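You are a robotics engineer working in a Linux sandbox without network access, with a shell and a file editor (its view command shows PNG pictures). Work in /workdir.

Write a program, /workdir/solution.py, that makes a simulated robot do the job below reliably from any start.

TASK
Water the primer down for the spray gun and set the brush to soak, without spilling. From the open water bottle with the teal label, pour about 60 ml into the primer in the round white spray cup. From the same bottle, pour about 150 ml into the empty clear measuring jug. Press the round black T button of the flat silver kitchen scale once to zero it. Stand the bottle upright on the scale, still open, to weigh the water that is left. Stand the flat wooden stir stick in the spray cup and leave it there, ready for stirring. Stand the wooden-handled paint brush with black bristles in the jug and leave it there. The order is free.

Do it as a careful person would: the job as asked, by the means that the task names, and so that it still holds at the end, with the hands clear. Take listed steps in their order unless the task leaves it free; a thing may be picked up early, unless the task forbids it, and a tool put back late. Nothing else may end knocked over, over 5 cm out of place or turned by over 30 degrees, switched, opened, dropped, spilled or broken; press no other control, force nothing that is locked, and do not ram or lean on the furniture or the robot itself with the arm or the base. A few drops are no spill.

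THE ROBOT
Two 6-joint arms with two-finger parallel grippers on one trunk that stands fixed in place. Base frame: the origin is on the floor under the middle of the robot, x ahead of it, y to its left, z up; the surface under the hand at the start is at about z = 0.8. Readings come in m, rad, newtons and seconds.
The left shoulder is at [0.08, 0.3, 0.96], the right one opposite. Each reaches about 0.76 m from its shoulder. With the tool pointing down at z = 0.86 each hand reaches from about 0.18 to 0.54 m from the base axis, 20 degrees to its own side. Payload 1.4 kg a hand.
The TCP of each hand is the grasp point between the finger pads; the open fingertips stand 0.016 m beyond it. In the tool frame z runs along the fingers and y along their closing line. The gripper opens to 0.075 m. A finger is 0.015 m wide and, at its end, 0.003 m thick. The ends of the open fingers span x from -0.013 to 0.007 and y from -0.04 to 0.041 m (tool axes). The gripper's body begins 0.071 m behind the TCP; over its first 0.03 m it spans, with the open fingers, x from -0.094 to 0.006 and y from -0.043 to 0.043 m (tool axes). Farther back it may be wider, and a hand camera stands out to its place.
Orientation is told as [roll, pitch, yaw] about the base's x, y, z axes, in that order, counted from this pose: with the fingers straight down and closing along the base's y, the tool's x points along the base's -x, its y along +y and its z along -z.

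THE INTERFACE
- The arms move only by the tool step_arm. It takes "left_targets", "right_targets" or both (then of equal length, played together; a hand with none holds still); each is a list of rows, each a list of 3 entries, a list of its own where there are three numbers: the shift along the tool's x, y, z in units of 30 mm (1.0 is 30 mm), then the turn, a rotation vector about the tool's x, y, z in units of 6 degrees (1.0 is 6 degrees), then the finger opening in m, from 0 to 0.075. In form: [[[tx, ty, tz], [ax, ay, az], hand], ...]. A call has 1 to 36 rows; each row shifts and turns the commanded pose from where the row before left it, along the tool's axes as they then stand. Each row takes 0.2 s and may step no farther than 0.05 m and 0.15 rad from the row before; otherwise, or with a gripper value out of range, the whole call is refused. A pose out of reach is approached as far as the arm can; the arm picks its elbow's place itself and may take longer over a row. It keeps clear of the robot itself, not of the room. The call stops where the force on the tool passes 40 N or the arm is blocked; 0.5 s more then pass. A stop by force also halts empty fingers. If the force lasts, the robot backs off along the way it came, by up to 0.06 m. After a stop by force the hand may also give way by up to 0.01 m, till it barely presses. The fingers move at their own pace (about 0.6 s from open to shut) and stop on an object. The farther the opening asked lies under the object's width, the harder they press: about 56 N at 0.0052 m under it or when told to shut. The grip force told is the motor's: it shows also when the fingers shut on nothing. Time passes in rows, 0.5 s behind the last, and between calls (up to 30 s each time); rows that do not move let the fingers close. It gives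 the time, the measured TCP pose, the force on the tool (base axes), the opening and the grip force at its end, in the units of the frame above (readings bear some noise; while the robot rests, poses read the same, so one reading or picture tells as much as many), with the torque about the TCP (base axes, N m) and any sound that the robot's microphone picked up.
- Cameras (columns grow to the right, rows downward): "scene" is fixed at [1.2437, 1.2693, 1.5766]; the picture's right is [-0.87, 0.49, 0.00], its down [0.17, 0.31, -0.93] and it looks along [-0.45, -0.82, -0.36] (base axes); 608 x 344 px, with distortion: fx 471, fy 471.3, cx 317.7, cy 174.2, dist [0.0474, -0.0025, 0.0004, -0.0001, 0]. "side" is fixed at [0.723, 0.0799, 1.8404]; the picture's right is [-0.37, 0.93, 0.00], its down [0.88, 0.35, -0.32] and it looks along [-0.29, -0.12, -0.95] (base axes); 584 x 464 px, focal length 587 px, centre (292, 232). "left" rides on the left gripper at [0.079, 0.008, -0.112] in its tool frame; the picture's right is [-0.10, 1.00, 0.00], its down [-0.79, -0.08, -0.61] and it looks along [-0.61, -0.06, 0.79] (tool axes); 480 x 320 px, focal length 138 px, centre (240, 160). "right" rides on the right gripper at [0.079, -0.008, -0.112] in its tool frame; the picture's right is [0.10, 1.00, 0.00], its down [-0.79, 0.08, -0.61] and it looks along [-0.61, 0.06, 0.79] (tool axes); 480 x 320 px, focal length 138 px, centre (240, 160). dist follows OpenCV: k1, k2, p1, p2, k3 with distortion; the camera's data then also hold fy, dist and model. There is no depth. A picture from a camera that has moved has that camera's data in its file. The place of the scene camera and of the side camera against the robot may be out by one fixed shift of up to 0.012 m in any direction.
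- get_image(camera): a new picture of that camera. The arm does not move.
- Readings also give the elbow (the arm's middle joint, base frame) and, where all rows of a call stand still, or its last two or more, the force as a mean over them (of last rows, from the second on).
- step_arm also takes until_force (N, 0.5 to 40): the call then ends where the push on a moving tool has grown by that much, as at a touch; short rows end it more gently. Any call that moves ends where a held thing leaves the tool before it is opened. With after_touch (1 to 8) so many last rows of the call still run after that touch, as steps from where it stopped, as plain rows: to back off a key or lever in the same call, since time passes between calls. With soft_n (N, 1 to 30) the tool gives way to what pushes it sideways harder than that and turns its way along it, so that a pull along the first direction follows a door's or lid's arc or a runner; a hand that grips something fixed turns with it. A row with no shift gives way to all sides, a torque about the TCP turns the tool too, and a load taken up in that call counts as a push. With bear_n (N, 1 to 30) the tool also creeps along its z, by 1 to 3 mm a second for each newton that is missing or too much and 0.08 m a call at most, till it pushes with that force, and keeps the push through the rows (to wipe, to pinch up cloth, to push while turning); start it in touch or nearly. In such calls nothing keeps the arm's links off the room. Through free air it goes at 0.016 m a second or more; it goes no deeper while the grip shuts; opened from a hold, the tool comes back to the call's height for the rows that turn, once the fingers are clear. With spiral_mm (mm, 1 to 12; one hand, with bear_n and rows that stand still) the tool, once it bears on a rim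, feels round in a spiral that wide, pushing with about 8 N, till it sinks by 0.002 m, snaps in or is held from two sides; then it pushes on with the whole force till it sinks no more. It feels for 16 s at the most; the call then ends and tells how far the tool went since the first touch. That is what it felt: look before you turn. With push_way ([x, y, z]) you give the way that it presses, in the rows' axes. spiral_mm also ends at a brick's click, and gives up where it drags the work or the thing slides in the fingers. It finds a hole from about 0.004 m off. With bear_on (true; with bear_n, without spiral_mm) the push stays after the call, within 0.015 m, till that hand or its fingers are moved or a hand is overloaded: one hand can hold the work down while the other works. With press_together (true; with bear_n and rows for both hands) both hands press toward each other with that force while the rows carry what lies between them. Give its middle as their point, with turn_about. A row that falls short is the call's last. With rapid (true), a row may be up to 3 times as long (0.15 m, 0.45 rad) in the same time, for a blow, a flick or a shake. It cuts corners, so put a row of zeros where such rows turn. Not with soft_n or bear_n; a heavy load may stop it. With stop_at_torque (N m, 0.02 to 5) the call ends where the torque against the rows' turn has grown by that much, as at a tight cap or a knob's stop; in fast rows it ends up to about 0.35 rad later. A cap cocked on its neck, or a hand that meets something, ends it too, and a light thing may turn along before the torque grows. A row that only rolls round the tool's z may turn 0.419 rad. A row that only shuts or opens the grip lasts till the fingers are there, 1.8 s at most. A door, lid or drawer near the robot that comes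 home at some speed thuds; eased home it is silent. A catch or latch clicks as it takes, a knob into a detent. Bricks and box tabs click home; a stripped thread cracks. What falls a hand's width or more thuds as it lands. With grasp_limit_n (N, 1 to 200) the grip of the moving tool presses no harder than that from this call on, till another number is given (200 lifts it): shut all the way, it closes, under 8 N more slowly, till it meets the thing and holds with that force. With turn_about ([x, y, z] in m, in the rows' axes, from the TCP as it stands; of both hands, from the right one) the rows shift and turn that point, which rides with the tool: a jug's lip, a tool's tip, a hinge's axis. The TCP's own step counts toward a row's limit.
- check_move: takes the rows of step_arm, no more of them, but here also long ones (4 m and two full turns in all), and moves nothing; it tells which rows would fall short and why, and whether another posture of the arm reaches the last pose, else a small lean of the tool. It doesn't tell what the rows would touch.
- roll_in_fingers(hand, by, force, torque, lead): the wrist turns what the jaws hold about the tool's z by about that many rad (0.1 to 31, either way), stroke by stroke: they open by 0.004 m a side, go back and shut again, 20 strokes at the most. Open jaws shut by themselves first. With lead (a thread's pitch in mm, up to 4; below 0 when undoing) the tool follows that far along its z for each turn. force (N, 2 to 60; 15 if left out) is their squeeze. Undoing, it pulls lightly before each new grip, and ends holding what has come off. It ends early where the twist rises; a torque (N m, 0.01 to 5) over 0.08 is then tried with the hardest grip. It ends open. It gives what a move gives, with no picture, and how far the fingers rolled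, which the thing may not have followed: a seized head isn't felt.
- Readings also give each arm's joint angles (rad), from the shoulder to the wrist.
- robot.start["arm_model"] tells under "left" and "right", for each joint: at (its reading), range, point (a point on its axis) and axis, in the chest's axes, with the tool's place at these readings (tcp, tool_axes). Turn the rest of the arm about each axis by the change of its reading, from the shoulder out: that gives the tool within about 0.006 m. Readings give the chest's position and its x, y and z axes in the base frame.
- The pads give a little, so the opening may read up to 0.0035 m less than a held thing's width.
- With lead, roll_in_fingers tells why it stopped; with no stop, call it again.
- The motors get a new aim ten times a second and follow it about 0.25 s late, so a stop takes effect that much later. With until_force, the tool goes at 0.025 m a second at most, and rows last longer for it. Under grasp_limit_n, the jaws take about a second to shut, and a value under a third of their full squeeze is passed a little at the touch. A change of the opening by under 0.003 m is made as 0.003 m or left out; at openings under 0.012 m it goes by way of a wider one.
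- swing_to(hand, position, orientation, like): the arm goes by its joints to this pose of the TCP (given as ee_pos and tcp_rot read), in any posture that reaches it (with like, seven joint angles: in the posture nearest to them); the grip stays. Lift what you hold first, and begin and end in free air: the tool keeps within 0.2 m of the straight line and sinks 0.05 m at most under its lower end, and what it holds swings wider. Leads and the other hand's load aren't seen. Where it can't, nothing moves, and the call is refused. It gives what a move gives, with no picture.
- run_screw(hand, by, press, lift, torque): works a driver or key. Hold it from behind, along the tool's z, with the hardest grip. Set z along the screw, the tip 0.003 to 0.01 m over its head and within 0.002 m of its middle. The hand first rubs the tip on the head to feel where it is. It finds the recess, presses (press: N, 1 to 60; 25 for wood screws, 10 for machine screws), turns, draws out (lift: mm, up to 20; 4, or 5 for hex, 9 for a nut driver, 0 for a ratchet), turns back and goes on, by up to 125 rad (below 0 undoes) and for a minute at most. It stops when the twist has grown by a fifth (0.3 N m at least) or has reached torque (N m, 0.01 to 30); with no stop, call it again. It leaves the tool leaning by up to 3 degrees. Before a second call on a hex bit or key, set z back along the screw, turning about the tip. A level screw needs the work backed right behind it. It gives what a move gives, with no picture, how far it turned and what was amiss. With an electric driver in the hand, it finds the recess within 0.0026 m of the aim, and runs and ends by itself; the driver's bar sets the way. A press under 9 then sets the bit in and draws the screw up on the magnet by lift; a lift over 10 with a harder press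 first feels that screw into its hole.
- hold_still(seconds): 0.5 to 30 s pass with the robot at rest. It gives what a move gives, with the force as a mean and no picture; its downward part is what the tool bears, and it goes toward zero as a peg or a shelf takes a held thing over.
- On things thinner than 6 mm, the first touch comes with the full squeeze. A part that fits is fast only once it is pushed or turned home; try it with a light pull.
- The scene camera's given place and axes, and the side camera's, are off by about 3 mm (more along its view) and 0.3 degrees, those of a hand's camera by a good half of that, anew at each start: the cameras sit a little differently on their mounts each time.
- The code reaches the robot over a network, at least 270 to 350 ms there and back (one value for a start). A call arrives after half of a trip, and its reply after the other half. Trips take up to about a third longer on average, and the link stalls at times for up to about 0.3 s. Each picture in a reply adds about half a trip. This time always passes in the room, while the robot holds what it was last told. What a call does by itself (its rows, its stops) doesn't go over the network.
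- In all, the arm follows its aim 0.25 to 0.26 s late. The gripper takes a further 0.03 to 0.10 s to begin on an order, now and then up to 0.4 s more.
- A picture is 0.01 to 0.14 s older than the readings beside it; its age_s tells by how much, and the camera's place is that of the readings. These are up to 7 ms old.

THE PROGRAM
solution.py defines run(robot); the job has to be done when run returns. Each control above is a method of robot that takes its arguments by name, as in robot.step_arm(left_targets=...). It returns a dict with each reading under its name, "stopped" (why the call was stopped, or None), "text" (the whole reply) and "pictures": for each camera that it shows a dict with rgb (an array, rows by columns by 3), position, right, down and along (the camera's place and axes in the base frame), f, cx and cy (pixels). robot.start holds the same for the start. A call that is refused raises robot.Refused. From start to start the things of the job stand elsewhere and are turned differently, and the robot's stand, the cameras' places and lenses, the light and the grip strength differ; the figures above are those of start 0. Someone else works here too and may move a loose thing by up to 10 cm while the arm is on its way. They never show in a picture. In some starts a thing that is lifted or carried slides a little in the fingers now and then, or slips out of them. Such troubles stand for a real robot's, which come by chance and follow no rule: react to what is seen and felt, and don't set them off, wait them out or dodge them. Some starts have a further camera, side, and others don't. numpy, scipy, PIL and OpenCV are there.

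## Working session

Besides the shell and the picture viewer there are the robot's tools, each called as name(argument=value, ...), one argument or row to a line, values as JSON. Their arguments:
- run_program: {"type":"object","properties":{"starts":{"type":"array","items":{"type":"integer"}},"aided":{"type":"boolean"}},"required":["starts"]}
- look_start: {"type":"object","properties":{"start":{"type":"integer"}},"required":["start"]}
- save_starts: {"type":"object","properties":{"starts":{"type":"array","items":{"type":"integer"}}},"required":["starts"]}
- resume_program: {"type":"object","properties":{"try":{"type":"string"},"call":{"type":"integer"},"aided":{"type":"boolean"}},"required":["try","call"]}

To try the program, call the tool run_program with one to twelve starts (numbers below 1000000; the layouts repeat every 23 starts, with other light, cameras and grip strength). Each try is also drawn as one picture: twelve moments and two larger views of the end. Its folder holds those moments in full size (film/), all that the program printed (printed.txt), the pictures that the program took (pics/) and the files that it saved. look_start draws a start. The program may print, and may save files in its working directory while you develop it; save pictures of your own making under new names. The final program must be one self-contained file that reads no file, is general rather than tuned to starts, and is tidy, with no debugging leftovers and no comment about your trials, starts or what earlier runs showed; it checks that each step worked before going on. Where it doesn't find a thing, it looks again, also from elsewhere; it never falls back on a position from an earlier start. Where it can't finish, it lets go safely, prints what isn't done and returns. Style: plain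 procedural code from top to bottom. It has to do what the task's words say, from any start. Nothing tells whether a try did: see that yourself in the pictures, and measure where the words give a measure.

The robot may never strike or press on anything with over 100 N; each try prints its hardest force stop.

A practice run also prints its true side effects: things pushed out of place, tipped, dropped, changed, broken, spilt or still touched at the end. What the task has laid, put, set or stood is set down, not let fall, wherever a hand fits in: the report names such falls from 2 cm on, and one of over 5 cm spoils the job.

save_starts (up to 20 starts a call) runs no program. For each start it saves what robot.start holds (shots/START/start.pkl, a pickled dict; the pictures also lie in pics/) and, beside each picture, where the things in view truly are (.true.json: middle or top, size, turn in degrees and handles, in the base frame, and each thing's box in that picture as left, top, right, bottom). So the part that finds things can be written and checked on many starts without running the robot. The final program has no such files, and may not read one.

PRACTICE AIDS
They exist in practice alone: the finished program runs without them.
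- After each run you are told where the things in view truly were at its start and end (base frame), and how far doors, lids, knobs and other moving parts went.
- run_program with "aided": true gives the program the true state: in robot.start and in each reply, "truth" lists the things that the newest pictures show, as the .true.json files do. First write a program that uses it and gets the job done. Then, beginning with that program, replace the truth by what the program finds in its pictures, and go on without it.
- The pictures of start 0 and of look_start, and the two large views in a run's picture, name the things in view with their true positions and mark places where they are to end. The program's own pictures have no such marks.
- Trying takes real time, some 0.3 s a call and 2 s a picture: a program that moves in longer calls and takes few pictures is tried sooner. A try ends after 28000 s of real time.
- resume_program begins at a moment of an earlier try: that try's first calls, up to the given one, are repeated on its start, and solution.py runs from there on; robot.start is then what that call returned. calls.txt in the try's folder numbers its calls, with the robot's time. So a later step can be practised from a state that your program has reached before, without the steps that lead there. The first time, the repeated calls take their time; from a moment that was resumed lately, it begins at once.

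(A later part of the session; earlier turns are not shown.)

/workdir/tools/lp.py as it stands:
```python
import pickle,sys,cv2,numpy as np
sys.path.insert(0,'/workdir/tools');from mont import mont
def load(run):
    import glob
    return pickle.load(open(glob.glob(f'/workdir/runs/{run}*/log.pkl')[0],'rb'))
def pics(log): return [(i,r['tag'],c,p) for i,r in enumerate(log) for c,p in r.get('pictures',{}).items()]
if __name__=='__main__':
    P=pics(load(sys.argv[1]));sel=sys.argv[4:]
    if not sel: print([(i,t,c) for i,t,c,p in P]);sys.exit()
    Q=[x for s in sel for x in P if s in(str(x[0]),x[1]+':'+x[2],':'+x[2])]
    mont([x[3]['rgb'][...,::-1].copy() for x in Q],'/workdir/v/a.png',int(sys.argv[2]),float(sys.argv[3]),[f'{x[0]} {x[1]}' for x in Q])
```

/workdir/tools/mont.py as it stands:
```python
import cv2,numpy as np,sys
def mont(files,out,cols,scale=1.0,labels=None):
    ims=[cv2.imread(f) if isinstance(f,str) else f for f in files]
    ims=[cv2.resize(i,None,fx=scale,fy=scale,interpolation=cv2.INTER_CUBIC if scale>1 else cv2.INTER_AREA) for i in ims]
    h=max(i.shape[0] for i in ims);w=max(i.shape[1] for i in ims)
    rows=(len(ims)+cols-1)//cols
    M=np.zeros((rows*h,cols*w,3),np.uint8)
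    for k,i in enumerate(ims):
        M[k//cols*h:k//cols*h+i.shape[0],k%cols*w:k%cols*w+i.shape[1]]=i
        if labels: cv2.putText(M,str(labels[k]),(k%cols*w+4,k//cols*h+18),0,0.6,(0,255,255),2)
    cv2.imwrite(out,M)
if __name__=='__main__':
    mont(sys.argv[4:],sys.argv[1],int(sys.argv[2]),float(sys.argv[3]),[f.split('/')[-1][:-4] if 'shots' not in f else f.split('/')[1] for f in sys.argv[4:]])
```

```bash
cd /workdir && sed -n 1,340p src/g_task.py
```

```text
# ---------------------------------------------------------------- looking before acting

CLOSE = {"bottle": .25, "scale": .4, "stick": .4, "brush": .35}  # least match in a hand's picture
HELD = {"bottle": .3, "stick": .5, "brush": .4}  # and of a held thing in the fixed cameras' pictures
LOOKOUTS = (("left", .56, .14), ("right", .52, -.16), ("left", .42, .32), ("right", .4, -.34), ("left", .7, .1))


def facing(point, yaw, pitch, distance):
    """The tool's pose when its camera sees a point from that distance, just clear of the fingers."""
    return shift(*point) @ aim(yaw, pitch + .1) @ turn(y=-.1) @ shift(z=-distance) @ turn(y=.1) @ shift(-.079, 0, .112)


def lookout(hand, x, y):
    """A hand's picture of the bench round a spot, from above all that stands on it."""
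    def pose(yaw, pitch):
        return facing((x, y, TABLE), yaw, pitch, .35 / np.sin(pitch))

    way = plan("look around", lambda yaw, pitch: risk(hand, pose(yaw, pitch), WIDE) - 4 * pitch, (-1.2, 1.2), (.6, 1.3))
    travel(hand, pose(*way), WIDE)
    view = look(hand)
    calibrate(hand, view, reading(hand))
    park(hand)
    return view


def need(*names):
    """Make sure of these things; whatever is not known, and so might be in the way, is looked for from above."""
    for hand, x, y in LOOKOUTS:
        if len(S["things"]) + len(S["filled"]) < len(SURE) and not S[hand]["holds"]:
            survey([lookout(hand, x, y)] + fixed_views())
    for name in names:
        if name not in S["things"]:
            raise Trouble(f"the {name} is nowhere to be seen")


def doubt(name):
    """Stop because a thing is not seen at its place, unless it was still there after the last such stop."""
    place, before = S["things"][name][:3, 3], S["doubted"].get(name)
    if before is None or norm(place - before) > .01:
        S["doubted"][name] = place
        raise Trouble(f"the {name} is not seen where it was")


def arrive(hand, pose, gap=None, at=None):
    """Go to a pose in free air, and make sure that nothing was moved meanwhile, least of all the thing at."""
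    travel(hand, pose, gap)
    views = fixed_views()
    moved = survey(views)
    if moved:
        raise Trouble(f"the {moved[0]} has been moved")
    if at and S["match"][at] < .7 * SURE[at]:
        doubt(at)
    return views


def sight(hand, name):
    """See how a thing stands to the hand that is about to touch it, with that hand's camera."""
    view, known = look(hand), S["things"][name]
    if name == "bottle":  # glare changes its seeming width, so its distance is hardly left free
        middle = shift(*known[:3, 3] + .1 * UP) @ turn(z=heading(tool(hand) @ turn(y=-np.pi / 2)))
        pose, match, _ = fit([view], name, known, (.0015, .004, .004, .008, .008, 0), middle)
    else:
        calibrate(hand, view, reading(hand))
        pose, match, _ = fit([view], name, known, on_bench(name, .004))
    if match < CLOSE[name]:
        doubt(name)
    elif name == "bottle":
        S[hand]["offset"] -= ((pose - known) @ (0, 0, .1, 1))[:3]
    else:
        S["things"][name] = pose


def check_hold(hand, views=None):
    """Make sure that the hand still has its thing, and see how it may have slid or swung in the fingers.

    The fixed cameras' views show where the thing is in the room; without them the hand's camera is used.
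    """
    arm = S[hand]
    name, T = arm["holds"], tool(hand)
    if opening(hand) < .012:
        raise Trouble(f"the {name} has slipped out")
    spread, least = np.array([.007, .004, .005, .02, .04, .02]), HELD[name]
    if views is None:
        views, spread, least = [look(hand)], np.array([.006, .001, .002, .04, .04, .03]), 1.4 * least
    if name == "bottle":
        spread[[3, 5]] = 0
    views, known = [{**view, "loads": []} for view in views], T @ arm["grip"]
    x, _, z = arm["grip"][:3, 2 if name == "bottle" else 0]
    pivot = T @ shift(z=TIP / 2) @ turn(y=-np.arctan(z / x))  # its x runs along the thing
    pose, match, _ = fit(views, name, known, spread, pivot)
    if name == "bottle" and norm(untwist(inv(known) @ pose)[3:]) < .045:
        pose, match, _ = fit(views, name, known, spread * (1, 1, 1, 0, 0, 0), pivot)
    for slide in (-.012, .012, -.036, .036):
        slid = pivot @ shift(x=slide) @ inv(pivot) @ known
        rough = fit(views, name, slid, (.012, *spread[1:3], 0, .12, 0), pivot)[0]
        other, better, _ = fit(views, name, rough, spread, pivot)
        if better > match + .06:
            pose, match = other, better
    if match > least:
        arm["grip"] = inv(T) @ pose


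def shut(hand, name, force, widths):
    """Close the fingers on a thing and make sure that they have it."""
    gap = S[hand]["gap"]
    stay(hand, 1, gap=0, grasp_limit_n=force)
    stay(hand, 3)
    if not widths[0] < opening(hand) < widths[1]:
        stay(hand, 1, gap=gap)
        raise Trouble(f"the fingers missed the {name}")
    meant = inv(target(hand)) @ S["things"][name]
    miss = untwist(inv(tool(hand)) @ target(hand)) * (1, 0, 1, 0, 1, 0)  # the pads set the rest right
    S[hand].update(holds=name, grip=twist(miss) @ meant)


def let_go(hand, gap):
    stay(hand, 5, load=0.0)
    stay(hand, 1, gap=gap)
    S[hand]["holds"] = None


# ---------------------------------------------------------------- the scale

def zero_scale():
    """Press the T button till it clicks."""
    hand = "left"

    def touch(yaw, pitch):
        button = carry(S["things"]["scale"], [BUTTON])[0]
        return shift(*button) @ aim(yaw, pitch) @ shift(x=-.004, z=-TIP)

    def cost(yaw, pitch):
        T = touch(yaw, pitch)
        return risk(hand, T, 0, ("scale", "bench")) + risk(hand, shift(z=.07) @ T, 0) + .1 * yaw ** 2

    if S["clicked"]:
        return
    need("scale")
    way = plan("press the button", cost, (-1.5, 1.5), (1.3, 1.42))
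    arrive(hand, shift(z=.07) @ touch(*way), 0)
    for height in (.025, .008):
        sight(hand, "scale")
        glide(hand, shift(z=height) @ touch(*way))
    for depth in (.007, .012, .018):
        glide(hand, shift(z=-depth) @ touch(*way), .004)
        S["clicked"] = "click" in S["last"]["text"]
        if S["clicked"]:
            break
    glide(hand, shift(z=.06) @ touch(*way))
    if not S["clicked"]:
        raise Trouble("the button did not click")


def read_scale():
    """The grams that the scale shows, read from close above, if need be from either side."""
    hand = "left"

    def pose(yaw, pitch, distance):
        return facing(carry(S["things"]["scale"], [DISPLAY])[0], yaw, pitch, distance)

    def cost(yaw, pitch, distance):
        return risk(hand, pose(yaw, pitch, distance), WIDE) + 40 * distance - pitch + .1 * yaw ** 2

    for yaws in ((-1.7, 0), (0, 1.7)):
        way, least = cheapest(cost, yaws, (.8, 1.47), (.14, .25))
        if least < FORBIDDEN:
            travel(hand, pose(*way), WIDE)
            for _ in range(2):
                view = look(hand)
                spread = (.006, .006, .004, .025, .025, .04)
                grams = read_display(view, fit([view], "scale", S["things"]["scale"], spread, tool(hand))[0])
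                if grams is not None and EMPTY < grams < S.get("grams", 600) + 4:
                    return grams
    raise Trouble("the scale cannot be read")


# ---------------------------------------------------------------- the bottle

WANTED = {"jug": 150, "cup": 60}  # ml
NEAR_ENOUGH = {"jug": 8, "cup": 5}
LEEWAY = {"jug": .028, "cup": 0}  # how far short of a distant vessel's middle the water may fall
LIP, MOUTH = .011, .199  # the radius and height of the bottle's opening
EMPTY = 20  # the bare bottle's grams
LINGER = 18  # the ml that stand above the lip without running over it
DRAIN = 3.5  # the seconds in which the rest of what stands above the lip falls to 1 / e


def on_scale():
    bottle = S["things"]["bottle"]
    return not holder("bottle") and over_scale(bottle, PAN[:2], .04) and bottle[2, 3] > TABLE + PAN[2] / 2


def drawn(T, up, back):
    return shift(z=up) @ T @ shift(z=-back)


def bottle_weight():
    return .0098 * S.get("grams", 360)


def held_at():
    """How far above its foot the bottle is held."""
    return inv(S["left"]["grip"])[2, 3]


def set_down(level):
    """Stand the held bottle straight below, on what is at that level, and let go."""
    hand, arm = "left", S["left"]
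    x, y, z = (target(hand) @ arm["grip"])[:3, 3]
    glide(hand, shift(z=level - z - .004) @ target(hand), .005)
    let_go(hand, WIDE)
    S["things"]["bottle"] = shift(x, y, level)


def fetch_bottle():
    """Pinch a bottle that is all but out of reach with the fingertips, and stand it a little nearer."""
    hand, arm = "left", S["left"]

    def farthest():
        x, y, z = S["things"]["bottle"][:3, 3]
        yaw = np.arctan2(y - SHOULDER[hand][1], x - SHOULDER[hand][0])
        poses = shift(x, y, z + .14) @ turn(z=yaw) @ shift(x=-np.arange(0, .1, .001)) @ aim(0, -.12)
        return poses[np.argmax(angles(hand, poses)[:, 2] > .7)]

    if risk(hand, drawn(farthest(), .01, .04), WIDE, ("bottle",)) >= FORBIDDEN:
        raise Trouble("no room to fetch the bottle")
    arrive(hand, drawn(farthest(), .03, .09), WIDE)
    sight(hand, "bottle")
    grasp = farthest()
    glide(hand, drawn(grasp, .005, .03))
    glide(hand, grasp, .006)
    if norm((grasp - S["things"]["bottle"])[:2, 3]) > .005:
        # A nearly straight elbow is unsteady, so the arm goes to its very limit and back in single steps.
        straight = arm["q"] + (arm["q"][2] - LOW[2]) * np.array([0, .5, -1, .5, 0, 0])
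        arm["command"] = arm["command"] @ shift(z=-.008)
        follow(hand, straight[None], 0, grasp_limit_n=2)  # gentle fingers are slow, and arrive after the arm
        time.sleep(1.2)
        follow(hand, np.tile(angles(hand, drawn(grasp, .008, .004)), (4, 1)), grasp_limit_n=12)
        S["things"]["bottle"] = shift(*target(hand)[:2, 3], TABLE)
    shut(hand, "bottle", 12, (.04, .066))
    glide(hand, drawn(grasp, .015, .04), .004, load=bottle_weight())
    set_down(TABLE)
    glide(hand, drawn(grasp, .03, .12))
    park(hand)
    survey(fixed_views())


def take_bottle():
    """Take the bottle by its middle."""
    hand = "left"

    def grasp(yaw, pitch, height):
        return shift(*S["things"]["bottle"][:3, 3]) @ shift(z=height) @ aim(yaw, pitch) @ shift(z=.004)

    def cost(yaw, pitch, height):
        T = grasp(yaw, pitch, height)
        near = sum(risk(hand, pose, WIDE, ("bottle",)) for pose in (T, drawn(T, .06, .015), drawn(T, 0, .06)))
        return near + risk(hand, drawn(T, .03, .11), WIDE) + ((height - .085) / .03) ** 2

    ranges = (-1.4, 1.2), *(((.22, .22), (.09, .09)) if on_scale() else ((-.05, .35), (.085, .125)))
    for _ in range(2):
        if on_scale() or cheapest(cost, *ranges)[1] < FORBIDDEN:
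            break
        fetch_bottle()
    way = plan("take the bottle", cost, *ranges)
    arrive(hand, drawn(grasp(*way), .03, .11), WIDE)
    sight(hand, "bottle")
    glide(hand, drawn(grasp(*way), 0, .06))
    sight(hand, "bottle")
    glide(hand, grasp(*way))
    S["things"]["bottle"] = shift(*S["things"]["bottle"][:3, 3]) @ turn(z=way[0])
    shut(hand, "bottle", 12, (.048, .066))
    stay(hand, 5, load=bottle_weight())
    glide(hand, drawn(target(hand), .06, .015))
    check_hold(hand, fixed_views())
    if held_at() > .142:
        set_down(S["things"]["bottle"][2, 3])
        raise Trouble("the fingers have slid up to the bottle's shoulder")


def stand_bottle(foot, at=None):
    """Stand the held bottle at the place that foot() gives, and draw the hand back."""
    hand, arm = "left", S["left"]

    def stand(yaw):
        return shift(*foot()) @ turn(z=yaw) @ inv(arm["grip"])

    def cost(yaw):
        T, skip = stand(yaw), ("bottle",)
        return (risk(hand, T, WIDE, skip) + risk(hand, T @ shift(z=-.08), WIDE, skip)
                + risk(hand, shift(z=.045) @ T, WIDE, skip, load_of(hand)))

    yaw, = plan("stand the bottle", cost, (-1.4, 1.2))
    check_hold(hand, arrive(hand, shift(z=.045) @ stand(yaw), at=at))
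    glide(hand, shift(z=-.004) @ stand(yaw), .008)
    let_go(hand, WIDE)
    S["things"]["bottle"] = shift(*foot())
    glide(hand, target(hand) @ shift(z=-.08))


def capacity(tilt):
    """The millilitres that stay in the bottle at a tilt."""
    z = np.arange(.0015, MOUTH, .001)
    radius = np.interp(z, *PROFILE["bottle"].T) - .0008
    level = np.clip((LIP - (MOUTH - z) / np.tan(tilt)) / radius, -1, 1)
    return (radius ** 2 * (np.arccos(level) - level * np.sqrt(1 - level ** 2))).sum() * 1000


def tilt_for(grams):
    """The tilt at which the bottle begins to run when it has this weight."""
    tilts = np.arange(100, 20, -.5) * DEG
    return np.interp(grams - EMPTY - LINGER, [capacity(tilt) for tilt in tilts], tilts) + S["bias"]


def pour(vessel):
    """Tip the held bottle over a vessel for as long as a dose takes that falls safely short of too much.

    Nothing is poured from a bottle that has slid far in the fingers.
    """
    hand, arm = "left", S["left"]
    if held_at() > .11:
        return
    missing = WANTED[vessel] - S["poured"][vessel]
    dose = min(missing, .62 * missing + 4)
    head = max(70, dose + 20)  # the ml that are brought above the lip
    rows = max(round((-DRAIN * np.log(1 - dose / head) - .5) / .2), 0)
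    brink, peak = tilt_for(S["grams"]) - 3 * DEG, tilt_for(S["grams"] - head)
    first = brink - 12 * DEG

    def tipped(tilt, toward, spin, height, rise, short):
        middle = S["things"][vessel][:3, 3]
        x, y, _ = (SHOULDER[hand] - middle) / norm(SHOULDER[hand] - middle)
        lip = shift(short * x, short * y, PROFILE[vessel][-1, 0] + height + rise * (peak - tilt)) @ turn(z=toward)
        bottle = lip @ shift(x=-.01) @ turn(y=tilt) @ shift(x=-LIP, z=-MOUTH) @ turn(z=np.pi / 2 + spin)
        return shift(*middle) @ bottle @ inv(arm["grip"])

    def cost(toward, spin, height, rise, short):
        T = tipped(np.linspace(first, peak, 4)[:, None], toward, spin, height, rise, short)
```

```bash
cd /workdir && sed -n 341,660p src/g_task.py; cat dev/tail.py
```

```text
        return (risk(hand, T, .056, ("bottle",), load_of(hand)).mean(0)
                + 60 * height + 10 * rise + 8 * spin ** 2 + 6000 * short ** 2)

    way = plan("pour", cost, (-2.9, -.8), (-.7, .1), (.03, .1), (0, .15), (0, LEEWAY[vessel]))
    check_hold(hand, arrive(hand, tipped(first, *way), at=vessel))
    if held_at() > .11:
        return
    S["pouring"] = (vessel, None)
    try:
        glide(hand, tipped(brink, *way), .008)
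        top = peak + np.clip(brink - tilt_of(tool(hand) @ arm["grip"]), -2 * DEG, 2 * DEG)
        tilts = np.r_[np.linspace(brink, top, 4)[1:], rows * [top], np.linspace(top, first, 8)[1:]]
        follow(hand, angles(hand, tipped(tilts, *way)), load=.0098 * (S["grams"] - dose))
    except Trouble:
        glide(hand, tipped(first, *way))
        raise
    S["pouring"] = (vessel, dose)


def weigh():
    """Stand the bottle on the scale, and book what it has lost since it last stood there."""
    if not on_scale():
        if not holder("bottle"):
            take_bottle()
        stand_bottle(lambda: carry(S["things"]["scale"], [PAN])[0], "scale")
    grams = read_scale()
    if S["pouring"]:
        vessel, dose = S["pouring"]
        S["poured"][vessel] += S["grams"] - grams
        if dose:
            S["bias"] += tilt_for(S["grams"] - dose) - tilt_for(grams)
    S["grams"], S["pouring"] = grams, None


def share_water():
    """Pour and weigh by turns till both vessels have their share; the bottle stays on the scale."""
    need("scale", "bottle", "cup", "jug")
    if "grams" not in S or S["pouring"]:
        weigh()
    for vessel in WANTED:
        for _ in range(8):
            if S["poured"][vessel] >= WANTED[vessel] - NEAR_ENOUGH[vessel]:
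                break
            if not holder("bottle"):
                take_bottle()
            pour(vessel)
            weigh()
        else:
            raise Trouble(f"the {vessel} does not fill")
    if not on_scale():
        weigh()
    park("left")


# ---------------------------------------------------------------- the stick and the brush

PLACES = {"stick": (-.12, 0), "brush": (-.085, -.065)}  # where along its length each may be held to stand it
ANYWHERE = {"stick": (-.12, .12), "brush": (.033, .033)}  # and to lay it elsewhere
SLANT = {"stick": .08, "brush": .35}  # how far the fingers may lean along it
LEANS = {"stick": (.07, .14), "brush": (.1, .28)}
LEDGE = {"stick": .023, "brush": .025}  # how far from its vessel's axis each passes the rim when it is let go


def pinch(place, slant, about=0):
    """The tool in the frame of a flat thing, with its camera towards the working end unless turned about."""
    return shift(x=place) @ turn(z=about) @ turn(x=np.pi) @ turn(y=slant) @ shift(z=-TIP)


def gap_for(name, hold):
    near = np.mean(hold[..., 0, 3]) + np.array([-.012, 0, .012])
    return 2 * np.interp(near, *PROFILE[name].T).max() + .016


def standing(name, vessel, yaw, lean, height=0.0):
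    """A flat thing that leans towards yaw in a vessel, or is that height above it on its way in.

    Its working end goes through the middle of the mouth, and then it is brought towards the rim.
    """
    depth = PROFILE[vessel][-1, 0]
    forward = np.clip(1 - height / (depth - .025), 0, 1) * (LEDGE[name] - depth * np.tan(lean))
    floor = shift(*S["things"][vessel][:3, 3] + (height + .004) * UP) @ turn(z=yaw) @ shift(x=forward)
    return floor @ aim(0, lean) @ turn(x=np.pi) @ shift(x=-HALF[name][0], z=-THICK[name] / 2)


def pick_cost(hand, name, lying, hold):
    T, gap = lying @ hold, gap_for(name, hold)
    return risk(hand, T, gap, (name, "bench")) + risk(hand, T @ shift(z=-.06), gap, (name,))


def stand_cost(hand, name, vessel, hold, yaw, lean):
    T, over = (standing(name, vessel, yaw, lean, height) @ hold for height in (0, PROFILE[vessel][-1, 0] + .03))
    return sum(risk(hand, pose, WIDE, (name,)) for pose in (T, over, shift(z=.03) @ T @ shift(z=-.06)))


def pick(hand, name, hold):
    """Take a flat thing off the bench by its edges."""
    def above(height):
        return S["things"][name] @ hold @ shift(z=-height)

    def cost(x, y):
        T = shift(x, y, np.linspace(0, .05, 3)[:, None]) @ above(0)
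        return risk(hand, T, gap, (name, "bench"), load_of(hand)).mean(0) + 2000 * (x ** 2 + y ** 2)

    gap = gap_for(name, hold)
    arrive(hand, above(.06), gap)
    sight(hand, name)
    glide(hand, above(.025))
    sight(hand, name)
    for depth in (.007, .012, .017):  # till the bench bears the fingertips
        glide(hand, above(-depth), .01)
        if (tool(hand) - target(hand))[2, 3] > .004:
            S[hand]["offset"][2] -= (tool(hand) - above(.001))[2, 3]
            break
    shut(hand, name, 40, (gap - .028, gap - .008))
    # It is first drawn out from under whatever may overhang it.
    S["things"][name] = shift(*cheapest(cost, (-.04, .04), (-.04, .04))[0]) @ S["things"][name]
    glide(hand, above(-.002), .008)
    glide(hand, shift(z=.05) @ above(0), .01)
    check_hold(hand)


def lay(hand, lying):
    """Lay the held flat thing on the bench at this pose."""
    name, gap = S[hand]["holds"], min(opening(hand) + .018, WIDE)
    down = lying @ inv(S[hand]["grip"])
    travel(hand, down @ shift(z=-.045))
    glide(hand, shift(z=-.003) @ down, .01)
    let_go(hand, gap)
    S["things"][name] = lying
    glide(hand, target(hand) @ shift(z=-.06))


def best_hold(name, vessel):
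    """The cost, hand and hold of the best way to take a flat thing and stand it in the vessel."""
    options = []
    for hand in HANDS:
        def cost(place, slant, yaw, lean):
            hold = pinch(place, slant)
            return (pick_cost(hand, name, S["things"][name], hold) + stand_cost(hand, name, vessel, hold, yaw, lean)
                    + slant ** 2 + 30 * place ** 2)
        way, least = cheapest(cost, PLACES[name], (-.08, SLANT[name]), (-1.5, 1.5), LEANS[name])
        options.append((least, hand, pinch(*way[:2])))
    return min(options)


def best_move(name):
    """The cost, hand, hold and new pose of the best way to lay a flat thing where it is easier to take."""
    lying, middle, options = S["things"][name], np.mean(ANYWHERE[name]), []

    def laid(yaw, forward, aside):  # never nearer to the bench's front edge
        return shift(forward, aside) @ lying @ shift(x=middle) @ turn(z=yaw) @ shift(x=-middle)

    for hand in HANDS:
        for about in (0, np.pi):
            def cost(place, slant, next_slant, *move):
                hold, new, later = pinch(place, slant, about), laid(*move), pinch(np.mean(PLACES[name]), next_slant)
                return (pick_cost(hand, name, lying, hold) + pick_cost(hand, name, new, hold)
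                        + np.min([pick_cost(taker, name, new, later) for taker in HANDS], 0)
                        + nearness(placed(new, filling(name)), (name, "bench")) + slant ** 2 + next_slant ** 2
                        + 50 * (place - middle) ** 2 + move[0] ** 2 + 50 * (move[1] ** 2 + move[2] ** 2))
            slants = SLANT[name] * np.array([(-1, 1), (.6, 1)])
            way, least = cheapest(cost, ANYWHERE[name], *slants, (-1.5, 1.5), (0, .06), (-.2, .2))
            options.append((least, hand, about, pinch(*way[:2], about), laid(*way[3:])))
    return min(options)


def take_flat(name, vessel):
    """Pick a flat thing up so that it can be stood in the vessel; if need be it is laid better first."""
    least, hand, hold = best_hold(name, vessel)
    if least > 4:
        cost, mover, _, first_hold, lying = best_move(name)
        if cost + 2 < min(least, FORBIDDEN):
            pick(mover, name, first_hold)
            lay(mover, lying)
            least, hand, hold = best_hold(name, vessel)
            if hand != mover:
                park(mover)
    if least >= FORBIDDEN:
        raise Trouble(f"no room to take the {name}")
    pick(hand, name, hold)


def stand_in(name, vessel):
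    """Stand a flat thing in a vessel, working end down."""
    if name in S["filled"]:
        return
    need(name, vessel)
    if not holder(name):
        take_flat(name, vessel)
    hand = holder(name)
    arm, depth = S[hand], PROFILE[vessel][-1, 0]
    way = plan(f"stand the {name}", lambda yaw, lean: stand_cost(hand, name, vessel, inv(arm["grip"]), yaw, lean),
               (-1.5, 1.5), LEANS[name])

    def inside(height):
        return standing(name, vessel, *way, height) @ inv(arm["grip"])

    views = arrive(hand, inside(depth + .035), at=vessel)
    check_hold(hand)
    check_hold(hand, views)
    glide(hand, inside(depth + .012))
    check_hold(hand, fixed_views())
    glide(hand, inside(depth + .012))
    glide(hand, inside(depth - .025), .006)
    if tool(hand)[2, 3] > target(hand)[2, 3] + .012:
        raise Trouble(f"the {name} has caught on the rim")
    glide(hand, inside(-.006), .01)
    let_go(hand, WIDE)
    del S["things"][name]
    S["filled"][name] = vessel
    glide(hand, shift(z=.03) @ target(hand) @ shift(z=-.06))
    park(hand)
    lying, match = seek(fixed_views(), name, S["things"][vessel], .22)
    if match > SURE[name]:
        S["things"][name] = lying
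        del S["filled"][name]
        raise Trouble(f"the {name} lies on the bench")


# ---------------------------------------------------------------- the job

def begin(robot):
    """Take the hands out of the way, set the cameras right and find the things."""
    cameras = [camera for camera in ("side", "scene") if camera in robot.start["pictures"]]
    S.clear()
    S.update(robot=robot, last=robot.start, fixed=dict.fromkeys(cameras, np.eye(4)), things={}, match={}, filled={},
             doubted={}, origin=np.zeros(3), clicked=False, poured=dict.fromkeys(WANTED, 0), pouring=None, bias=0.0)
    for hand in HANDS:
        S[hand] = dict(offset=np.zeros(3), skew=np.zeros(6), sure=False, way=np.zeros(6), gap=WIDE,
                       holds=None, grip=np.eye(4), load=0.0)
        adopt(hand)
    first = {hand: (view_of(hand, robot.start["pictures"][hand]), reading(hand)) for hand in HANDS}
    for hand in HANDS:
        glide(hand, shift(z=.1) @ target(hand), .03)
        park(hand)
    views = fixed_views()
    S["bench"] = flatten(views[0], views[0]["T"])
    for camera, view in zip(cameras[1:], views[1:]):
        correction, match = register(view, view["T"][:3, 3], .008, .006)
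        if match > .17:
            S["fixed"][camera], view["T"] = correction, correction @ view["T"]
    for hand, (view, read) in first.items():
        calibrate(hand, view, read)
        S["origin"] += (tool(hand, solve(hand, read)) - read)[:3, 3] / 2
    survey(views)


def recover():
    """After a mishap, draw both hands clear and look at everything afresh."""
    for hand in HANDS:
        if S[hand]["holds"] and opening(hand) < .012:
            S[hand].update(holds=None, load=0.0)
        if not S[hand]["holds"] and not S[hand]["gap"]:  # shut fingers might drag something along
            stay(hand, 1, gap=min(opening(hand) + .025, WIDE))
        back_off(hand)
        park(hand)
    S["match"], views = dict.fromkeys(SURE, 1.0), fixed_views()
    survey(views)
    lost = [name for name in S["things"] if not holder(name) and S["match"][name] < .7 * SURE[name]]
    for name in lost:
        del S["things"][name]
    if lost:
        survey(views)


def put_back():
    """Set what the hands still hold down where it was taken from."""
    for hand in HANDS:
        name = S[hand]["holds"]
        if name == "bottle":
            stand_bottle(lambda: S["things"]["bottle"][:3, 3])
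        elif name:
            lay(hand, S["things"][name])
        if name:
            park(hand)


def attempt(step, times):
    """Do a step, starting afresh after each mishap; gives whether it was done."""
    for count in range(times):
        try:
            if count:
                recover()
            step()
            return True
        except (Trouble, S["robot"].Refused) as trouble:
            print("Mishap:", trouble)
    return False


def look_over():
    """See that the bottle is still on the scale, and stand it there again if it is not."""
    survey(fixed_views())
    need("scale", "bottle")
    if not on_scale():
        weigh()
        park("left")


def run(robot):
    begin(robot)
    steps = {"zeroing the scale": zero_scale, "pouring and weighing the water": share_water,
             "standing the stick in the cup": lambda: stand_in("stick", "cup"),
             "standing the brush in the jug": lambda: stand_in("brush", "jug"),
             "leaving the bottle on the scale": look_over}
    for what, step in steps.items():
        if not attempt(step, 8):
            print("Not done:", what)
            attempt(put_back, 3)
    print(f"By the scale, the jug got {S['poured']['jug']} ml and the cup {S['poured']['cup']} ml.")


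# ================= development logging only =================
import pickle as _pk, os as _os, time as _time, traceback as _tb, copy as _copy
_NAME={'bottle':'water bottle','cup':'spray cup','jug':'measuring jug','scale':'kitchen scale','stick':'stir stick','brush':'paint brush'}
_L=[];_TR={};_O=open('out.txt','w');_T0=_time.time();_D=[0]
np.set_printoptions(linewidth=200,suppress=True,precision=3)
def _say(*a): print(' '*_D[0]+' '.join(str(x) for x in a),file=_O,flush=True)
def _snap(): return _copy.deepcopy({k:v for k,v in S.items() if k not in('robot','bench','last')})
class _Robot:
    Refused=Exception
    def __init__(s,r):
        s.r=r;s.Refused=r.Refused;s.start=r.start
        if _os.path.exists('/workdir/dev/noside'): s.start={**r.start,'pictures':{k:v for k,v in r.start['pictures'].items() if k!='side'}}
        s.note('start',{},r.start)
    def note(s,k,kw,r):
        for t in r.get('truth',[]): _TR[t['name']]=t
        _L.append({**r,'tag':k,'kw':{a:b for a,b in kw.items() if 'targets' not in a},'S':_snap(),'read':{a:b for a,b in S.get('last',r).items() if a not in('pictures','truth')},'tr':dict(_TR)})
        x=[l for l in r['text'].split('\n') if l and not l.startswith(('t:','left_','right_','chest','left joints allow','right joints allow','taken'))]
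        if x and k!='start': _say('!',len(_L)-1,x)
        return r
    def __getattr__(s,k): return lambda **kw:s.note(k,kw,getattr(s.r,k)(**kw))
def _mm(v): return (np.asarray(v)*1e3).round().astype(int)
def _wrap(name,after=None,indent=False):
    f=globals()[name]
    def g(*a,**k):
        if indent: _say(f'> {name}',*[x if isinstance(x,str) else round(x,3) for x in a if isinstance(x,(str,float))],f'#{len(_L)} t={S.get("last",{}).get("t")} real={_time.time()-_T0:.0f}');_D[0]+=1
        try: r=f(*a,**k)
        except Trouble as e:
            if indent: _say('TROUBLE',e)
            raise
        finally:
            if indent: _D[0]-=1
        if after: after(r,*a,**k)
        return r
    globals()[name]=g
def _cen(name,P): return carry(P,[(0,0,{'bottle':.1,'cup':.06,'jug':.073}.get(name) or THICK[name]/2)])[0]
def _fit(r,views,name,guess,spread,frame=None):
    if _Q: _Q[-1].append((name,r));return
    o=f'fit {name} {"+".join(str(v["cam"]) for v in views)} q={r[1]:.2f} w={r[2]:.0f} moved {_mm(_cen(name,r[0])-_cen(name,guess))} {(untwist(inv(guess)@r[0])[3:]/DEG).round(1)}'
    t=_TR.get(_NAME[name])
    if t: o+=f' | vs truth {_mm(_cen(name,r[0])-t["centre"])} tilt {tilt_of(r[0])/DEG:.1f}/{t["tilt"]}'
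    _say(o)
_Q=[]
_wrap('fit',_fit)
_survey=survey
def survey(views):
    _Q.append([])
    try: r=_survey(views)
    finally: F=_Q.pop()
    o='survey'
    for n in SURE:
        f=[x[1] for x in F if x[0]==n]
        if f:
            o+=f' {n[:3]} {f[0][1]:.2f}/{f[0][2]:.0f}'+(f'>{max(x[1] for x in f):.2f}' if len(f)>1 else '')
            t=_TR.get(_NAME[n])
            if t and n in S['things'] and n!='jug': o+=str(_mm(_cen(n,S['things'][n])-t['centre'])[:2])
    _say(o,r or '');return r
def _v(r,camera,picture): r['cam']=f'{camera}{len(_L)-1}'
_wrap('view_of',_v)
_wrap('calibrate',lambda r,h,*a:_say('cal',h,r,_mm(S[h]['offset']),(S[h]['skew'][3:]/DEG).round(1),f'q={_R[0]:.2f}'))
_R=[0]
_wrap('register',lambda r,*a:_R.__setitem__(0,r[1]))
_wrap('cheapest',lambda r,*a,**k:_say('plan',r[0].round(3) if len(r[0])<9 else 'bent',f'cost {r[1]:.2f}'))
def _fol(r,h,path,*a,**k):
    e=tool(h)@inv(target(h))
    _say(f'  {h[0]} #{len(_L)-1} n={len(path)} at',target(h)[:3,3].round(3),'err',_mm(tool(h)[:3,3]-target(h)[:3,3]),(untwist(e)[3:]/DEG).round(1),'op',opening(h),S['last'][h+'_gripper_force'],'F',S['last'][h+'_contact_force'])
_wrap('follow',_fol)
_wrap('read_display',lambda r,*a:_say('display',r))
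_wrap('weigh',lambda r,*a:_say('WEIGH',S['grams'],S['poured'],'bias',round(S.get('bias',0)/DEG,2)))
_wrap('pour',lambda r,*a:_say('POURED',S['pouring']))
if _os.path.exists('/workdir/dev/dry'): zero_scale=share_water=lambda:None
if _os.path.exists('/workdir/dev/wet'): stand_in=lambda *a:None
for _n in ('begin','zero_scale','read_scale','take_bottle','fetch_bottle','stand_bottle','pour','pick','take_flat','stand_in','park','recover','seek','lay','put_back'):
    if _n in globals(): _wrap(_n,indent=_n!='seek')
_run=run
def run(robot):
    try: _run(_Robot(robot));fixed_views()
    except Exception: _say(_tb.format_exc());print(_tb.format_exc()[-300:])
    finally:
        _say('END',S.get('poured'),S.get('grams'),'t',S['last']['t'],'real',round(_time.time()-_T0),'calls',len(_L));pass
        _pk.dump(_L,open('log.pkl','wb'))
def _restore(robot,name,i):
    import glob
    L=_pk.load(open(glob.glob(f'/workdir/runs/{name}*/log.pkl')[0],'rb'))
    r=next(r for r in L if r['tag']=='get_image');S.clear();S.update(_copy.deepcopy(r['S']));S['last']=r['read']
    c=list(r['pictures'])[0];v=view_of(c,r['pictures'][c]);b=flatten(v,v['T'])
    S.update(_copy.deepcopy(L[i]['S']));S.update(bench=b,robot=robot,last=robot.start);return L
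if _os.path.exists('/workdir/dev/resume.py'): exec(open('/workdir/dev/resume.py').read())
```

```bash
cd /workdir && cat tools/env.py tools/u9.py; ls runs/043* | head -20; nproc
```

```text
import sys,os,glob,pickle,json,time
sys.path[:0]=['/workdir/tools']
import numpy as np,cv2
from mont import mont
from summ import truth
from lp import load,pics
np.set_printoptions(linewidth=200,suppress=True,precision=3)
G={}
exec(compile(''.join(open(f).read() for f in sorted(glob.glob('/workdir/src/*.py'))),'/workdir/all.py','exec'),G)
open('/workdir/all.py','w').write(''.join(open(f).read() for f in sorted(glob.glob('/workdir/src/*.py'))))
globals().update({k:v for k,v in G.items() if not k.startswith('__') and k not in('load',)})
def start(s): return pickle.load(open(f'/workdir/shots/{s}/start.pkl','rb'))
STARTS=sorted(int(x) for x in os.listdir('/workdir/shots'))
NAME={'bottle':'water bottle','cup':'spray cup','jug':'measuring jug','scale':'kitchen scale','stick':'stir stick','brush':'paint brush'}
def rawview(p):
    v=dict(p);R=np.stack([p['right'],p['down'],p['along']],1);U,_,V=np.linalg.svd(R);T=shift(*p['position']);T[:3,:3]=U@V;v['T']=T;v['robot']=np.zeros((0,4));v['loads']=[];return v
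def tpose(t,n):
    T=shift(t['centre'][0],t['centre'][1],t['foot_top_z'][0])@turn(z=t['yaw']*DEG)
    if n=='jug': T=T@shift(x=-.0135)
    return T
def draw(v,items,k=3,size=70,c=None):
    im=cv2.resize(v['rgb'][...,::-1],None,fx=k,fy=k,interpolation=cv2.INTER_CUBIC)
    for n,T in items:
        P=carry(T,outline(n,(inv(T)@v['T'])[:3,3])[:,:3]);uv=pixels(v,P);hid=hidden(v,P)
        for (x,y),h in zip(uv,hid): cv2.circle(im,(int((x+.5)*k),int((y+.5)*k)),1,(255,0,255) if h else (0,0,255),-1)
    if size is None: return im
    c=((uv.min(0)+uv.max(0))/2 if c is None else c)*k
    return cv2.getRectSubPix(im,(2*size*k,2*size*k),(float(c[0]),float(c[1])))
def setup(d,side=True):
    S.clear();S.update(last=d,fixed={c:np.eye(4) for c in (('side','scene') if side else ('scene',))},things={},match={},filled={},origin=np.zeros(3))
    for h in HANDS:
        S[h]=dict(offset=np.zeros(3),skew=np.zeros(6),grip=np.eye(4),sure=False,way=np.zeros(6),load=0.,gap=.075,holds=None);adopt(h)
def ready(s):
    d=start(s);setup(d);a,S['fixed'],off,S['origin']=pickle.load(open(f'/workdir/v/cal_{s}.pkl','rb'))
    for h in HANDS: S[h].update(a[h])
    T=truth(s);return {c:view_of(c,p) for c,p in d['pictures'].items()},{n:shift(*off)@tpose(T[NAME[n]],n) for n in NAME if NAME[n] in T}
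def at(L,i):
    r=L[i];S.clear();S.update(r['S']);S['last']=r['read'];c=list(r['pictures'])[0];return view_of(c,r['pictures'][c])
def tru(L,i,n):
    r=next(r for r in L if r['S'].get('things') and 'cup' in r['S']['things'] and 'spray cup' in r['tr'])
    W=np.mean([r['S']['things'][k][:3,3]-tpose(r['tr'][NAME[k]],k)[:3,3] for k in('cup','scale','stick')],0)*(1,1,0)
    return shift(*W)@tpose(L[i]['tr'][NAME[n]],n)
from env import *
import re
R=[0];_r=register
def reg(*a): r=_r(*a);R[0]=r[1];return r
G['register']=reg
for f in sorted(glob.glob('/workdir/runs/043_*'))[int(sys.argv[1])::2]:
    L=pickle.load(open(f+'/log.pkl','rb'));t=open(f+'/out.txt').read()
    J=[next(j for j in range(int(i),999) if L[j]['tag']=='get_image') for i in re.findall(r'LOOKOUT (\d+)',t)]
    js=next(j for j,r in enumerate(L) if 'scene' in r.get('pictures',{}) and j)
    ref=L[J[1]+1]['S'];true={n:tru(L,J[1],n) for n in NAME} if 0 else ref['things']
    v=at(L,js);S.update(fixed={'scene':np.eye(4)},things={},match={});sv=view_of('scene',L[js]['pictures']['scene']);S['bench']=flatten(sv,sv['T'])
    o=f[-4:];V=[]
    for j,h in zip(J,HANDS):
        S[h].update(offset=np.zeros(3),skew=np.zeros(6),sure=False);S['last']=L[j]['read'];v=view_of(h,L[j]['pictures'][h]);calibrate(h,v,reading(h));V.append(v)
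        o+=f' | {h[0]} q{R[0]:.2f} d{((S[h]["offset"]-ref[h]["offset"])*1e3).round().astype(int)} {((S[h]["skew"]-ref[h]["skew"])[3:]/DEG).round(1)}'
    t0=time.time();survey(V+[sv])
    print(o,f'{time.time()-t0:.0f}s');print('    ',' '.join(f'{n[:3]} {S["match"][n]:.2f}'+(str(((S['things'][n]-true[n])[:2,3]*1e3).round().astype(int)) if n in S['things'] else '--') for n in NAME),flush=True)
runs/043_start4607:
calls.txt
film
film.png
log.pkl
out.txt
pics
printed.txt
solution.py

runs/043_start4613:
calls.txt
film
film.png
log.pkl
out.txt
pics
printed.txt
solution.py

2
```

```bash
cd /workdir && cat > tools/v1.py <<'E'
from env import *
import re
def data(f):
    L=pickle.load(open(f+'/log.pkl','rb'));t=open(f+'/out.txt').read()
    J=[next(j for j in range(int(i),999) if L[j]['tag']=='get_image') for i in re.findall(r'LOOKOUT (\d+)',t)]
    js=next(j for j,r in enumerate(L) if 'scene' in r.get('pictures',{}) and j)
    return L,J,js
RUNS=sorted(glob.glob('/workdir/runs/043_*'))
if __name__=='__main__':
    print([f[-4:] for f in RUNS])
    rows=[]
    for f in RUNS:
        if f[-4:] not in('4626','4632','4628'): continue
        L,J,js=data(f);print(f,J,js,L[js]['pictures']['scene']['position'],L[js]['pictures']['scene']['rgb'].shape,L[js]['pictures']['scene']['f'])
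        ims=[L[js]['pictures']['scene']['rgb']]+[list(L[j]['pictures'].values())[0]['rgb'] for j in J[:2]]
        rows.append(np.hstack([cv2.resize(i,(500,333)) for i in ims]))
    cv2.imwrite('v/a.png',np.vstack(rows)[...,::-1])
E
cd tools && python v1.py && cp /workdir/tools/v/a.png /workdir/v/a.png 2>/dev/null; cd /workdir; PYTHONPATH=tools python tools/v1.py
```

```text
['4607', '4613', '4618', '4623', '4626', '4628', '4632', '4639', '4645', '4650']
/workdir/runs/043_start4626 [10, 14] 8 [0.945 0.652 1.22 ] (344, 608, 3) 397.6
/workdir/runs/043_start4628 [10, 14] 8 [ 1.095 -0.528  1.346] (344, 608, 3) 417.8
/workdir/runs/043_start4632 [10, 14] 8 [0.973 0.688 1.203] (344, 608, 3) 402.5Traceback (most recent call last):
  File "/workdir/tools/v1.py", line 1, in <module>
    from env import *
  File "/workdir/tools/env.py", line 3, in <module>
    import numpy as np,cv2
ModuleNotFoundError: No module named 'cv2'
```

View /workdir/v/a.png

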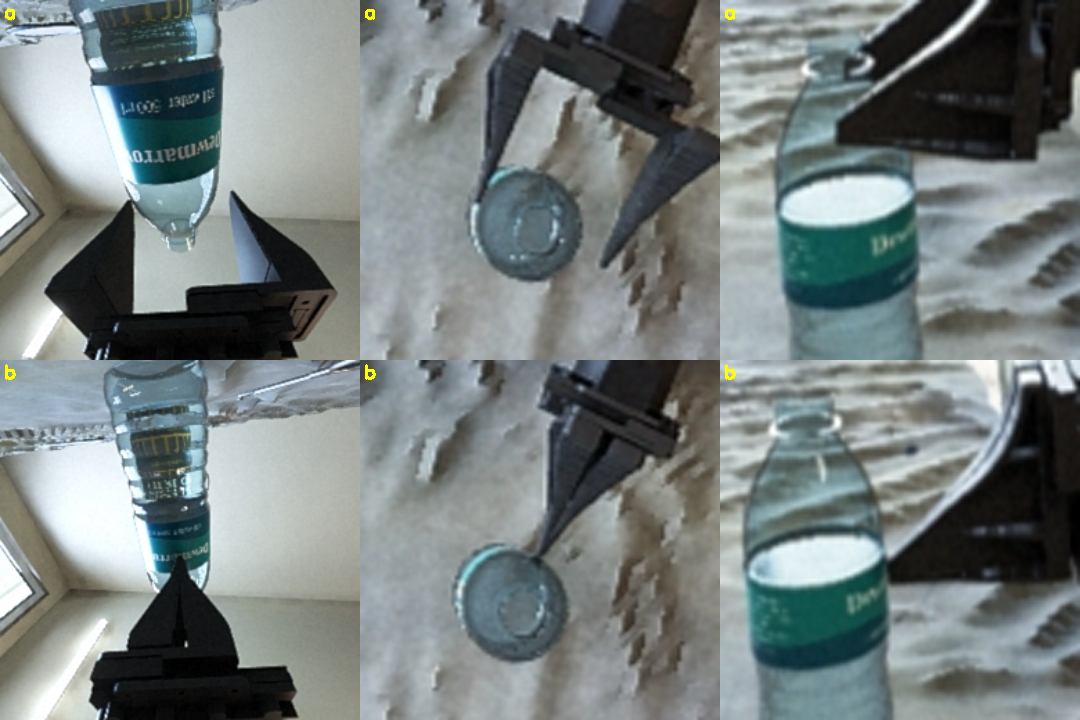

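```bash
cd /workdir && python tools/v1.py
```

```text
['4607', '4613', '4618', '4623', '4626', '4628', '4632', '4639', '4645', '4650']
/workdir/runs/043_start4626 [10, 14] 8 [0.945 0.652 1.22 ] (344, 608, 3) 397.6
/workdir/runs/043_start4628 [10, 14] 8 [ 1.095 -0.528  1.346] (344, 608, 3) 417.8
/workdir/runs/043_start4632 [10, 14] 8 [0.973 0.688 1.203] (344, 608, 3) 402.5
```

View /workdir/v/a.png

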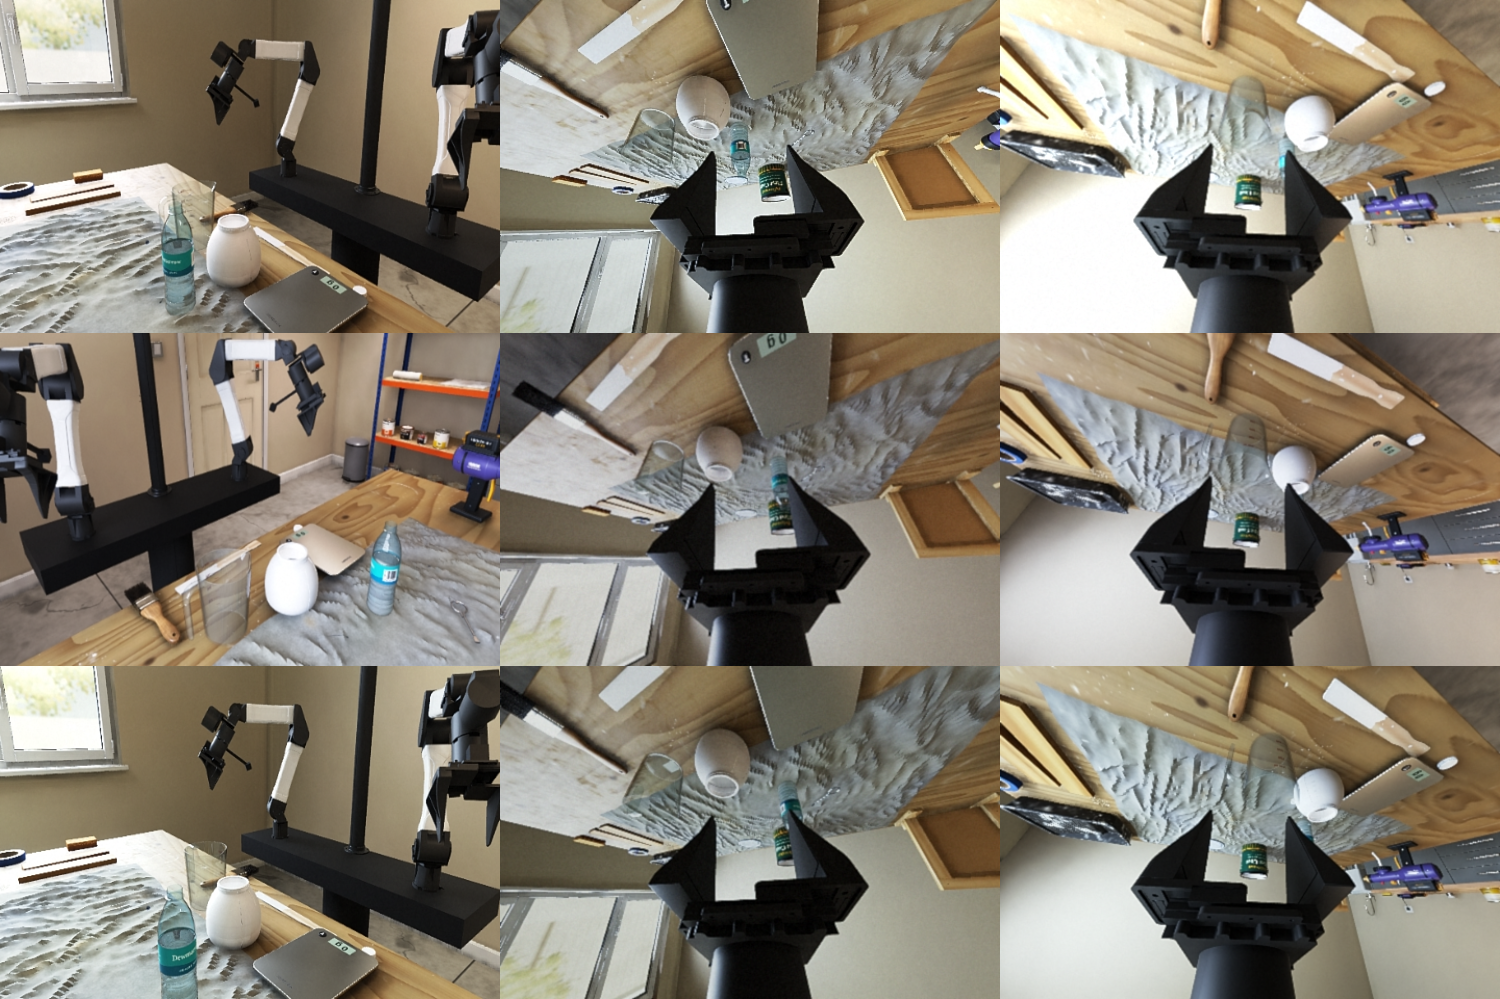

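save_starts(
  starts=[100003,150017,200029,250043,300057,350071,400087,450101,500113,550127,600139,650153,700171,750187,800201,850213,900227,950239,999983,77777],
)

```text
shots/100003: start.pkl, pics/000_scene.true.json, pics/000_right.true.json, pics/000_left.true.json, pics/000_side.true.json
shots/150017: start.pkl, pics/000_scene.true.json, pics/000_right.true.json, pics/000_left.true.json, pics/000_side.true.json
shots/200029: start.pkl, pics/000_scene.true.json, pics/000_right.true.json, pics/000_left.true.json, pics/000_side.true.json
shots/250043: start.pkl, pics/000_scene.true.json, pics/000_right.true.json, pics/000_left.true.json, pics/000_side.true.json
shots/300057: start.pkl, pics/000_scene.true.json, pics/000_right.true.json, pics/000_left.true.json, pics/000_side.true.json
shots/350071: start.pkl, pics/000_scene.true.json, pics/000_right.true.json, pics/000_left.true.json, pics/000_side.true.json
shots/400087: start.pkl, pics/000_scene.true.json, pics/000_right.true.json, pics/000_left.true.json, pics/000_side.true.json
shots/450101: start.pkl, pics/000_scene.true.json, pics/000_right.true.json, pics/000_left.true.json, pics/000_side.true.json
shots/500113: start.pkl, pics/000_scene.true.json, pics/000_right.true.json, pics/000_left.true.json, pics/000_side.true.json
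shots/550127: start.pkl, pics/000_scene.true.json, pics/000_right.true.json, pics/000_left.true.json, pics/000_side.true.json
shots/600139: start.pkl, pics/000_scene.true.json, pics/000_right.true.json, pics/000_left.true.json, pics/000_side.true.json
shots/650153: start.pkl, pics/000_scene.true.json, pics/000_right.true.json, pics/000_left.true.json, pics/000_side.true.json
shots/700171: start.pkl, pics/000_scene.true.json, pics/000_right.true.json, pics/000_left.true.json, pics/000_side.true.json
shots/750187: start.pkl, pics/000_scene.true.json, pics/000_right.true.json, pics/000_left.true.json, pics/000_side.true.json
shots/800201: start.pkl, pics/000_scene.true.json, pics/000_right.true.json, pics/000_left.true.json, pics/000_side.true.json
shots/850213: start.pkl, pics/000_scene.true.json, pics/000_right.true.json, pics/000_left.true.json, pics/000_side.true.json
shots/900227: start.pkl, pics/000_scene.true.json, pics/000_right.true.json, pics/000_left.true.json, pics/000_side.true.json
shots/950239: start.pkl, pics/000_scene.true.json, pics/000_right.true.json, pics/000_left.true.json, pics/000_side.true.json
shots/999983: start.pkl, pics/000_scene.true.json, pics/000_right.true.json, pics/000_left.true.json, pics/000_side.true.json
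shots/77777: start.pkl, pics/000_scene.true.json, pics/000_right.true.json, pics/000_left.true.json, pics/000_side.true.json
```

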